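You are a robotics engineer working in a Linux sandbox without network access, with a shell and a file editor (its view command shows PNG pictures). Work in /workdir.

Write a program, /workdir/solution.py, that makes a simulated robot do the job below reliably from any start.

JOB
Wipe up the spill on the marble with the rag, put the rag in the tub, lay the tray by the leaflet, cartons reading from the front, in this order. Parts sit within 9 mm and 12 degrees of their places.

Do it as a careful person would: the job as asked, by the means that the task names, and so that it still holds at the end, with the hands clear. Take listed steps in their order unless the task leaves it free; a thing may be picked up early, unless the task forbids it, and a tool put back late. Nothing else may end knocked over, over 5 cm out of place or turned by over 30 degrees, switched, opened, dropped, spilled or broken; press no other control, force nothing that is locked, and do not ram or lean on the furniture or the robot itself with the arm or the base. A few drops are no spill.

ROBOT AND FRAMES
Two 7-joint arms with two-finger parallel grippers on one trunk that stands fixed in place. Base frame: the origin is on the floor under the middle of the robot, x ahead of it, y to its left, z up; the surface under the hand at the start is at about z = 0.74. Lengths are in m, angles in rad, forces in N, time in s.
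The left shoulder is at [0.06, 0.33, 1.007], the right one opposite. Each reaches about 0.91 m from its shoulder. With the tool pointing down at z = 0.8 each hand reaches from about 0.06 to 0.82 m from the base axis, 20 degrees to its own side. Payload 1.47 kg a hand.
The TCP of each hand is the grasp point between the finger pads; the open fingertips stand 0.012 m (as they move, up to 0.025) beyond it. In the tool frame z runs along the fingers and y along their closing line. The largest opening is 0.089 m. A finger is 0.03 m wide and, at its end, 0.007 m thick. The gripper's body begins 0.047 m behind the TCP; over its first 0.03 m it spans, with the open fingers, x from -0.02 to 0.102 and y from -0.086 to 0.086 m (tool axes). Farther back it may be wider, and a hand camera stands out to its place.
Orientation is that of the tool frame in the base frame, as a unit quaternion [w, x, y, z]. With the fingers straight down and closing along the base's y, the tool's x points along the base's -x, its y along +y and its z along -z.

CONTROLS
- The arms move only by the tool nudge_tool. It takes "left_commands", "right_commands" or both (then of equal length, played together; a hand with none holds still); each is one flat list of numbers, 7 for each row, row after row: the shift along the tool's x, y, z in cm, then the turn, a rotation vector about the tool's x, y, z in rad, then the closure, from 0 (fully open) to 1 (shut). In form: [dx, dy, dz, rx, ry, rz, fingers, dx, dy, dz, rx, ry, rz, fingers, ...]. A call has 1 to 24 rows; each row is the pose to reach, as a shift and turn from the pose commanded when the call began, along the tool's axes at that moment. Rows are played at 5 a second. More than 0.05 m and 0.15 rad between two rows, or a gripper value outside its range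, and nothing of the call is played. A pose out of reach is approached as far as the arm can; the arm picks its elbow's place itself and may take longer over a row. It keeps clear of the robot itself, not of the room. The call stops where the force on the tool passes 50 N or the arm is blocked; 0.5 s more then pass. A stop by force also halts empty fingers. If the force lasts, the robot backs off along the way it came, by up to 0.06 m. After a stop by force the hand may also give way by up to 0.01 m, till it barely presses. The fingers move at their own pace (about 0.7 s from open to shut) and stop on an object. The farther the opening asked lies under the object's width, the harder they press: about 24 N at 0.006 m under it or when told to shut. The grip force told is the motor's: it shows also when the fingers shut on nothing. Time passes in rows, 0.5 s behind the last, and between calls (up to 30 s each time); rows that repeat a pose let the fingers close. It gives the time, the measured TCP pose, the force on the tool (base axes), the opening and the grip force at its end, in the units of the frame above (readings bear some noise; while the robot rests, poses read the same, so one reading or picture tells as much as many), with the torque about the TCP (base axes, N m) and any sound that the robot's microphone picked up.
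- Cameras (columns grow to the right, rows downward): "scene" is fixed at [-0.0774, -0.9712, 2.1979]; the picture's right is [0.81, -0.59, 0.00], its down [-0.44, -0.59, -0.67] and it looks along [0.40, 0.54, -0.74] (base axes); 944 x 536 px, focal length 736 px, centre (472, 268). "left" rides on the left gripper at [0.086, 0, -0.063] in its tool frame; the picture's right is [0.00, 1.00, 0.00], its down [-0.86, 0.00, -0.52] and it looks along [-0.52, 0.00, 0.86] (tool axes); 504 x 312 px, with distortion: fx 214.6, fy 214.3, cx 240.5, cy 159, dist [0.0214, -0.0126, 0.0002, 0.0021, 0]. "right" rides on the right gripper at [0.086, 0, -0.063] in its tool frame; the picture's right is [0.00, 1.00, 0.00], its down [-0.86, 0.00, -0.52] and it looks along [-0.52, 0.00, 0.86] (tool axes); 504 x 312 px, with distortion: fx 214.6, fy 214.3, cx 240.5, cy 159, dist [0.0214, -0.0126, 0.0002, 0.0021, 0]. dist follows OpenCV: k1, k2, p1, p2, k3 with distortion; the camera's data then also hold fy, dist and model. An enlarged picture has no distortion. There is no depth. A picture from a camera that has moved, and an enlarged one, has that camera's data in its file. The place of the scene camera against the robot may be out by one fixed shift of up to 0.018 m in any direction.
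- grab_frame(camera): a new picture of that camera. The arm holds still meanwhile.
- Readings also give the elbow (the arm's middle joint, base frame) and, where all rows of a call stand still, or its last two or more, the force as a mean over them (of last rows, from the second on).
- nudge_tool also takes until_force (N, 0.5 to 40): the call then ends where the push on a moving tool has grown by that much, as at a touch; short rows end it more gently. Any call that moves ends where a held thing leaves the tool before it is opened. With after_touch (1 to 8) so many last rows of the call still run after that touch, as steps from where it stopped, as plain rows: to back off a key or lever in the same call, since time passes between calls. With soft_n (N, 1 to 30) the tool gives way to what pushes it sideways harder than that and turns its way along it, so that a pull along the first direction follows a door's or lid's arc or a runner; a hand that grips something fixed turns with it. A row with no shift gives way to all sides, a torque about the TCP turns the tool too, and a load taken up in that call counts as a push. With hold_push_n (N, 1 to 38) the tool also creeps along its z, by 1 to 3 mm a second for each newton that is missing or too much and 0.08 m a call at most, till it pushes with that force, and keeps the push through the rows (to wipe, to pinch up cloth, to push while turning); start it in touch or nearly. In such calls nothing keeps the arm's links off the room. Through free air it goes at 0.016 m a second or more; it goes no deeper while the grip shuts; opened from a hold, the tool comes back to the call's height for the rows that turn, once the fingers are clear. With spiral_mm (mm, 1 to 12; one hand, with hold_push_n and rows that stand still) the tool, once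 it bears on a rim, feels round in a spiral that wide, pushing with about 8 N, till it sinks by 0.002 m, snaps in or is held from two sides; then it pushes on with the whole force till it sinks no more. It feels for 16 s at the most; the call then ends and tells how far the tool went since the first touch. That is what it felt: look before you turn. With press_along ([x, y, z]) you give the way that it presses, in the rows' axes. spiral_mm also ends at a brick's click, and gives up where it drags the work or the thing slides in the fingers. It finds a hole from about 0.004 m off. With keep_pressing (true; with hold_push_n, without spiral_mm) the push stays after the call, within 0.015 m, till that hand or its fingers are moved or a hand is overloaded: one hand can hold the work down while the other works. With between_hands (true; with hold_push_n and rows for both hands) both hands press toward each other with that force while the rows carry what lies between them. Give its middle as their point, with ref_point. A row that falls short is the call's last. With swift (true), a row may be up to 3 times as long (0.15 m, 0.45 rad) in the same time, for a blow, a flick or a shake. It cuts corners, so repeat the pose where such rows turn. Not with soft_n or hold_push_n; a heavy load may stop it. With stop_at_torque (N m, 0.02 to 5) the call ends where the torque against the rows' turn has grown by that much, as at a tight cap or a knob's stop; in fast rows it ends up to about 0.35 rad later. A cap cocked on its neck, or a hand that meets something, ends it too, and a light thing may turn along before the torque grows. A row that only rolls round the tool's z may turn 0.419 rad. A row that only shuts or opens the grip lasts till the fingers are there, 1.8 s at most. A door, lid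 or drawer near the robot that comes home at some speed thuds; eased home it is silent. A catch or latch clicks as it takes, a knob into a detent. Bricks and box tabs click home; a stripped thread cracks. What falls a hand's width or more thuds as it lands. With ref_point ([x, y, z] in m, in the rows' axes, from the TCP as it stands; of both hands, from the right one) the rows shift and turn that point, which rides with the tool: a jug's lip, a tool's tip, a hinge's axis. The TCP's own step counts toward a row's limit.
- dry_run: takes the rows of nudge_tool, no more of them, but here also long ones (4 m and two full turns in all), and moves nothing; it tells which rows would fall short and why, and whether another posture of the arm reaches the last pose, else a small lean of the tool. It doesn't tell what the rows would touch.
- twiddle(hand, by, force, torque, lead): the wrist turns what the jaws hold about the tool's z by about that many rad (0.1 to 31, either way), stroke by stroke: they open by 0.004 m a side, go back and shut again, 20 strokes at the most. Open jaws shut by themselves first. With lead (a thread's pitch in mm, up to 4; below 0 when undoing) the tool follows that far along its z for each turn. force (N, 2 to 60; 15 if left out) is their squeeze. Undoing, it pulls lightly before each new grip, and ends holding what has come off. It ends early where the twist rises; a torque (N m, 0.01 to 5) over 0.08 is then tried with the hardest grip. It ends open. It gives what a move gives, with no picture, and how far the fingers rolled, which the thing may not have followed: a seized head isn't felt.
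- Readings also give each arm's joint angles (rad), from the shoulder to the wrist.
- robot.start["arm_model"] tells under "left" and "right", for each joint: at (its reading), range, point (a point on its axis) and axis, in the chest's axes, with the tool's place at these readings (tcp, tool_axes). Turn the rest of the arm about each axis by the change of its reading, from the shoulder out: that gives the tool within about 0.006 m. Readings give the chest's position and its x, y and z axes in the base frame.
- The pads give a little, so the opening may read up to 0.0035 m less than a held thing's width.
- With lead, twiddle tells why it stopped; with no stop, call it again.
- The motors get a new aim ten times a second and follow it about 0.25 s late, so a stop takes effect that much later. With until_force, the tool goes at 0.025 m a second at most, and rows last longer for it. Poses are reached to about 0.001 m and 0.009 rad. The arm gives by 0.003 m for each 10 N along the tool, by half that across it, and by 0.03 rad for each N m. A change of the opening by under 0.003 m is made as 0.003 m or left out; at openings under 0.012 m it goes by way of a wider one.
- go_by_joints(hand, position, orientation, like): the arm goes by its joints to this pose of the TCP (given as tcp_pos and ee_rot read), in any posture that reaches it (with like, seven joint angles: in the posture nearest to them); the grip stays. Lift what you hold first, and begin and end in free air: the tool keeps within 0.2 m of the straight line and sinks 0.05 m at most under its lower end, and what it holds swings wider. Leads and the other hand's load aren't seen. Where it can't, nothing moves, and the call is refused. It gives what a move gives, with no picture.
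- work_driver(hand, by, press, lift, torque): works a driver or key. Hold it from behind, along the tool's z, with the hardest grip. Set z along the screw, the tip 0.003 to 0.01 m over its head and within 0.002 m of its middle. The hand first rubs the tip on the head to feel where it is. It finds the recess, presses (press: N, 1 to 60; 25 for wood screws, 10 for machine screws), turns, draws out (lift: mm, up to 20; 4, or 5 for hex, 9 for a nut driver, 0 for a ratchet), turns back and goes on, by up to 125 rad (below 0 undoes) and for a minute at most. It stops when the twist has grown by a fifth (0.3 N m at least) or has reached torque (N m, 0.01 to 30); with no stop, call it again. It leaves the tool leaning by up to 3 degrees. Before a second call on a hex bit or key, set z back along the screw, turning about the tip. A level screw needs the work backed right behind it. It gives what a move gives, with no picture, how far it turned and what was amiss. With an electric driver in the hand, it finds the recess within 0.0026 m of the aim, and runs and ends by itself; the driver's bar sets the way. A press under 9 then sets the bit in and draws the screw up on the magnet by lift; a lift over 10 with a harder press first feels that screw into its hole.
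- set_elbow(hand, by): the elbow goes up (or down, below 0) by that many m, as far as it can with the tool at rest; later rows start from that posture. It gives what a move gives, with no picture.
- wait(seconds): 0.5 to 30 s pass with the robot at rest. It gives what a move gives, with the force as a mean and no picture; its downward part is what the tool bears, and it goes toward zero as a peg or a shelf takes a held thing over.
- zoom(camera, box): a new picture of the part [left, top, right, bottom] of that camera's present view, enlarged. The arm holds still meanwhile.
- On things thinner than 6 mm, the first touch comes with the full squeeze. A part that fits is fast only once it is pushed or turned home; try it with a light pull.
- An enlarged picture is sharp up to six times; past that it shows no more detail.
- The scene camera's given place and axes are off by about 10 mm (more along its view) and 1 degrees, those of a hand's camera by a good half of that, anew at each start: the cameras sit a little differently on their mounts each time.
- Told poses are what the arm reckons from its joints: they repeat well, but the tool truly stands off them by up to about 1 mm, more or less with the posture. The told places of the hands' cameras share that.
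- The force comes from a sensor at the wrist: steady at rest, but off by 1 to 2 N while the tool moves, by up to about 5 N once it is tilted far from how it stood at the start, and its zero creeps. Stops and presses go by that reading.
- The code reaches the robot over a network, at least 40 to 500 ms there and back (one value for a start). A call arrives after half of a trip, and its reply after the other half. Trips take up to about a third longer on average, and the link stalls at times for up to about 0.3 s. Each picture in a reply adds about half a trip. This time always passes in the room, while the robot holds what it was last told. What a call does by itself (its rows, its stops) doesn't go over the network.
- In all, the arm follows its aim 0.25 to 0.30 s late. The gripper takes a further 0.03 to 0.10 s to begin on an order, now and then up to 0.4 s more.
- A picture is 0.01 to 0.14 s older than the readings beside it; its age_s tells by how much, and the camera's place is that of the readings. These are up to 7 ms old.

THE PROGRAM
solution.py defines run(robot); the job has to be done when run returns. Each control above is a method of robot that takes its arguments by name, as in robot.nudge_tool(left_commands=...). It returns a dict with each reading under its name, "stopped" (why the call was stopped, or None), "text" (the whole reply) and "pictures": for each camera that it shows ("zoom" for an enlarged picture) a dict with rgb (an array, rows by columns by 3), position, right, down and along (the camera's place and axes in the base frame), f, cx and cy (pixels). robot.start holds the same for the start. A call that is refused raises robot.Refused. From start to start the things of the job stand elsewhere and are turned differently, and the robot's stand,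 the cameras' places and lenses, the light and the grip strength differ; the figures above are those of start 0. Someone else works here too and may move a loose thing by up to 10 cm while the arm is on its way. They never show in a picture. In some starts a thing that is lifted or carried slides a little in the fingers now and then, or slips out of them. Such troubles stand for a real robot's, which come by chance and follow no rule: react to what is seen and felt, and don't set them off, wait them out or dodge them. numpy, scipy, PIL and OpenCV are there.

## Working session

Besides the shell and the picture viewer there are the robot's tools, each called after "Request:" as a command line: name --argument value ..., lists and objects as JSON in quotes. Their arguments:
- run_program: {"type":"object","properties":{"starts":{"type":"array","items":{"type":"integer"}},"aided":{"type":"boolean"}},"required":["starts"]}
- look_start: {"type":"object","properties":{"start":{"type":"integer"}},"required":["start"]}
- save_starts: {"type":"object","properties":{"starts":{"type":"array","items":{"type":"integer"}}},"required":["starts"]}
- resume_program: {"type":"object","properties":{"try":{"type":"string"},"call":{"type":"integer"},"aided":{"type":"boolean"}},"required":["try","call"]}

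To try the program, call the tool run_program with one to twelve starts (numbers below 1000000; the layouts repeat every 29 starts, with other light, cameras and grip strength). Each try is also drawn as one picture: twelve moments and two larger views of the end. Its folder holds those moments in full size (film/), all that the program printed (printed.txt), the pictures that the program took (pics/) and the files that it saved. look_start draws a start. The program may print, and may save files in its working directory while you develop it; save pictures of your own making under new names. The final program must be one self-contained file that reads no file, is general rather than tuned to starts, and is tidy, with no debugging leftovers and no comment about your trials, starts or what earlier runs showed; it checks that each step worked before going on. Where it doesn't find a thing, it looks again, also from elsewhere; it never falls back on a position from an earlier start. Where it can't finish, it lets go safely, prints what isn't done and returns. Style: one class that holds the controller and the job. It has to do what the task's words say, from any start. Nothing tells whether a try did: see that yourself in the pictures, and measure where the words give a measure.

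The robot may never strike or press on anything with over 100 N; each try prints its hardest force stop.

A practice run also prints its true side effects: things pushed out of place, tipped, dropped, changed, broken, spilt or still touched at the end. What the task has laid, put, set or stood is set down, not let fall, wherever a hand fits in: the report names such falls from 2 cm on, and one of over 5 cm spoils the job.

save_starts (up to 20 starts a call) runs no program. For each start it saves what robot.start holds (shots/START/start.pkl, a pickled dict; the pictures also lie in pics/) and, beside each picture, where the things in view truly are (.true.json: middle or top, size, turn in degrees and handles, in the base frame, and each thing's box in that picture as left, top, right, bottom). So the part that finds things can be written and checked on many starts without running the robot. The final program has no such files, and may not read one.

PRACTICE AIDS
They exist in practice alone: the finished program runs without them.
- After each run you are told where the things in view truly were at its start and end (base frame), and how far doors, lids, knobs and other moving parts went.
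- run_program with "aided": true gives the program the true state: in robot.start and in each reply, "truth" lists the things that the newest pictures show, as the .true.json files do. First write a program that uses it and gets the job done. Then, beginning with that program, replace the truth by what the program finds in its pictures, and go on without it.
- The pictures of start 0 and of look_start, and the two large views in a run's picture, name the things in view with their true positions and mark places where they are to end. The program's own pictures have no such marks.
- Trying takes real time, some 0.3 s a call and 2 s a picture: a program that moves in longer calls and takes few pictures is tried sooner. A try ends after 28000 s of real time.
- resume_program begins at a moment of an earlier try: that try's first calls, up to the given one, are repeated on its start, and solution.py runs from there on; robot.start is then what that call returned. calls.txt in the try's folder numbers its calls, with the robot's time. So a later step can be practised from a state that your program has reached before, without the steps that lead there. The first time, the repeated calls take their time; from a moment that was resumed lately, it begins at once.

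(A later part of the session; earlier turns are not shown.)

```bash
cd /workdir && ls runs/043_start323/pics | grep png | tr '\n' ' '; echo; ls runs/043_start320/pics | grep png | tr '\n' ' '; echo; cat dev/pics.py; ls runs/043_start323/film
```

```text
000_left.png 000_right.png 000_scene.png 004_left.png 006_left.png 009_left.png 011_left.png 014_left.png 015_zoom.png 016_zoom.png 017_zoom.png 018_zoom.png 019_zoom.png 021_zoom.png 022_zoom.png 023_zoom.png 027_right.png 030_right.png 032_right.png 035_right.png 037_right.png 038_zoom.png 040_zoom.png 045_left.png 046_zoom.png 049_left.png 050_zoom.png 053_left.png 054_zoom.png 056_left.png 060_left.png 076_left.png 077_zoom.png 079_left.png 081_zoom.png 086_right.png 087_zoom.png 091_right.png 093_right.png 111_right.png 113_zoom.png 116_right.png 117_zoom.png 127_right.png 128_zoom.png 129_zoom.png 132_right.png 137_left.png 138_zoom.png 141_left.png 144_left.png 161_left.png 162_zoom.png 165_left.png 166_zoom.png 168_left.png 171_left.png 185_left.png 186_zoom.png 189_left.png 190_zoom.png 192_left.png 196_left.png 205_left.png 206_zoom.png 207_zoom.png 209_zoom.png 211_left.png 212_zoom.png 214_left.png 217_left.png 222_left.png 223_zoom.png 225_left.png 228_left.png 242_left.png 243_zoom.png 245_left.png 246_zoom.png 250_left.png 253_left.png 268_left.png 269_zoom.png 273_left.png 274_zoom.png 276_left.png 279_left.png 292_left.png 293_zoom.png 295_left.png 296_zoom.png 301_right.png 304_right.png 318_right.png 319_zoom.png 321_right.png 322_zoom.png 326_left.png 330_left.png 342_left.png 343_zoom.png 346_left.png 347_zoom.png 349_left.png 352_left.png 365_left.png 366_zoom.png 368_left.png 369_zoom.png 370_zoom.png 371_zoom.png 372_zoom.png 373_zoom.png 374_zoom.png 375_zoom.png 376_zoom.png 
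000_left.png 000_right.png 000_scene.png 004_left.png 006_left.png 009_left.png 011_left.png 014_left.png 015_zoom.png 016_zoom.png 017_zoom.png 018_zoom.png 019_zoom.png 021_zoom.png 022_zoom.png 023_zoom.png 024_zoom.png 030_right.png 032_right.png 035_right.png 037_right.png 040_right.png 041_zoom.png 043_zoom.png 047_left.png 048_zoom.png 052_left.png 053_zoom.png 060_right.png 061_zoom.png 065_right.png 067_right.png 087_right.png 088_zoom.png 091_right.png 092_zoom.png 101_right.png 102_zoom.png 104_zoom.png 107_left.png 108_zoom.png 111_left.png 112_zoom.png 114_left.png 118_left.png 133_left.png 134_zoom.png 135_zoom.png 139_left.png 140_zoom.png 142_left.png 146_left.png 156_left.png 157_zoom.png 158_zoom.png 159_zoom.png 162_left.png 163_zoom.png 166_left.png 169_left.png 182_left.png 183_zoom.png 185_zoom.png 188_left.png 189_zoom.png 191_left.png 194_left.png 209_left.png 210_zoom.png 211_zoom.png 213_left.png 214_zoom.png 216_left.png 220_left.png 233_left.png 234_zoom.png 235_zoom.png 238_left.png 239_zoom.png 241_left.png 245_left.png 258_left.png 259_zoom.png 260_zoom.png 262_left.png 263_zoom.png 265_left.png 268_left.png 284_left.png 285_zoom.png 286_zoom.png 288_left.png 289_zoom.png 291_left.png 294_left.png 307_left.png 308_zoom.png 309_zoom.png 311_left.png 312_zoom.png 314_left.png 315_zoom.png 318_left.png 321_left.png 334_left.png 335_zoom.png 336_zoom.png 338_left.png 339_zoom.png 340_zoom.png 341_zoom.png 342_zoom.png 343_zoom.png 344_zoom.png 345_zoom.png 346_zoom.png 347_zoom.png 
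import sys,glob,cv2,numpy as np
run,a,b=sys.argv[1],int(sys.argv[2]),int(sys.argv[3]); zoom=len(sys.argv)>4
F=sorted(glob.glob(f'/workdir/runs/{run}/pics/*.png'),key=lambda f:int(f.split('/')[-1].split('_')[0]))
F=[f for f in F if a<=int(f.split('/')[-1].split('_')[0])<=b and (zoom or 'zoom' not in f)]
ims=[]
for f in F:
    im=cv2.resize(cv2.imread(f),(400,248),interpolation=cv2.INTER_AREA); im=(255*(im/255.)**0.8).astype(np.uint8); s=f.split('/')[-1][:-4]
    cv2.putText(im,s,(4,16),0,0.55,(0,0,0),3); cv2.putText(im,s,(4,16),0,0.55,(0,255,255),1); ims.append(im)
while len(ims)%4: ims.append(ims[0]*0)
cv2.imwrite('/workdir/tmp/a.png',np.vstack([np.hstack(ims[i:i+4]) for i in range(0,len(ims),4)])); print(len(F))
00_0s.png
01_25s.png
02_61s.png
03_87s.png
04_111s.png
05_141s.png
06_191s.png
07_244s.png
08_304s.png
09_377s.png
10_495s.png
11_603s.png
```

```bash
cd /workdir && python3 - <<'EOF'
import cv2,numpy as np
L=[('323',f) for f in ['127_right','132_right','205_left','301_right','318_right','321_right','365_left','368_left']]+[('320',f) for f in ['030_right','032_right','035_right','037_right','087_right','091_right','258_left','338_left']]
ims=[]
for s,f in L:
    im=cv2.resize(cv2.imread(f'runs/043_start{s}/pics/{f}.png'),(400,248),interpolation=cv2.INTER_AREA); im=(255*(im/255.)**0.8).astype(np.uint8)
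    t=s+':'+f; cv2.putText(im,t,(4,16),0,0.55,(0,0,0),3); cv2.putText(im,t,(4,16),0,0.55,(0,255,255),1); ims.append(im)
cv2.imwrite('tmp/b.png',np.vstack([np.hstack(ims[i:i+4]) for i in range(0,16,4)]))
EOF
md5sum solution.py runs/043_start3*/solution.py | awk '{print $1}' | sort | uniq -c; python3 -m py_compile solution.py && grep -nE "open\(|pickle|imwrite|imread|truth|json" solution.py; grep -nE "^(class|import|from) |^def run" solution.py
```

```text
     13 5536a52c9be3e125521793409ee340e8
2:import itertools
3:from types import SimpleNamespace
5:import cv2
6:import numpy as np
7:from scipy.optimize import least_squares, linprog
8:from scipy.spatial.transform import Rotation
892:class TrayJob:
1843:def run(robot):
```

View /workdir/tmp/b.png

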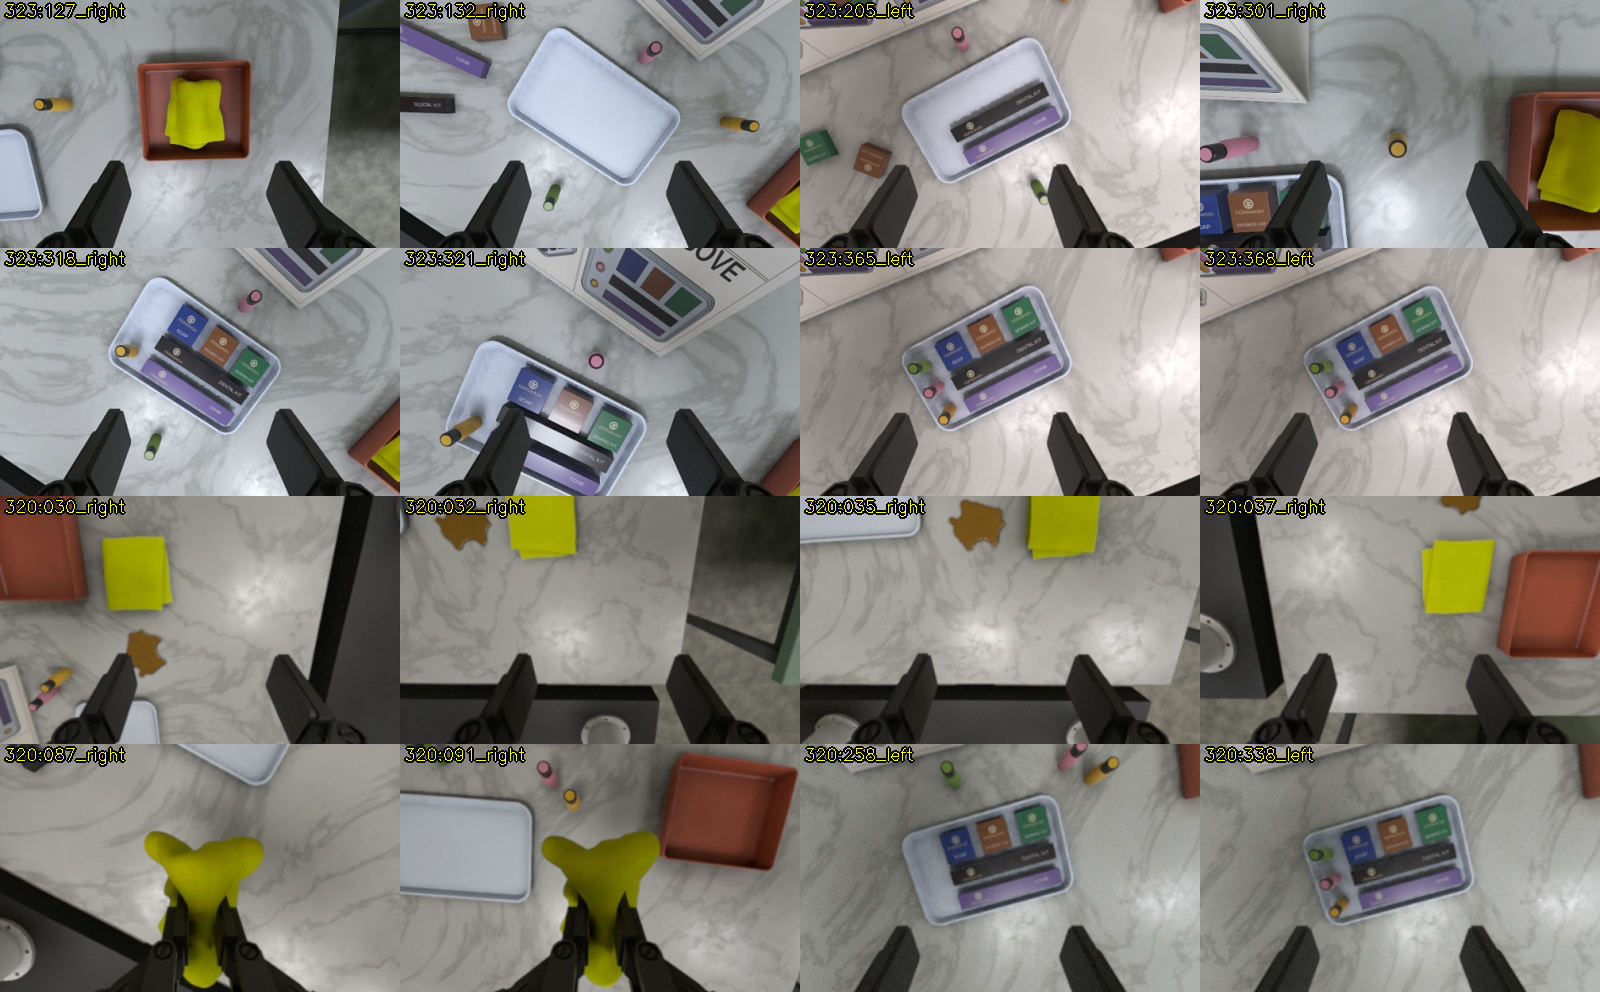

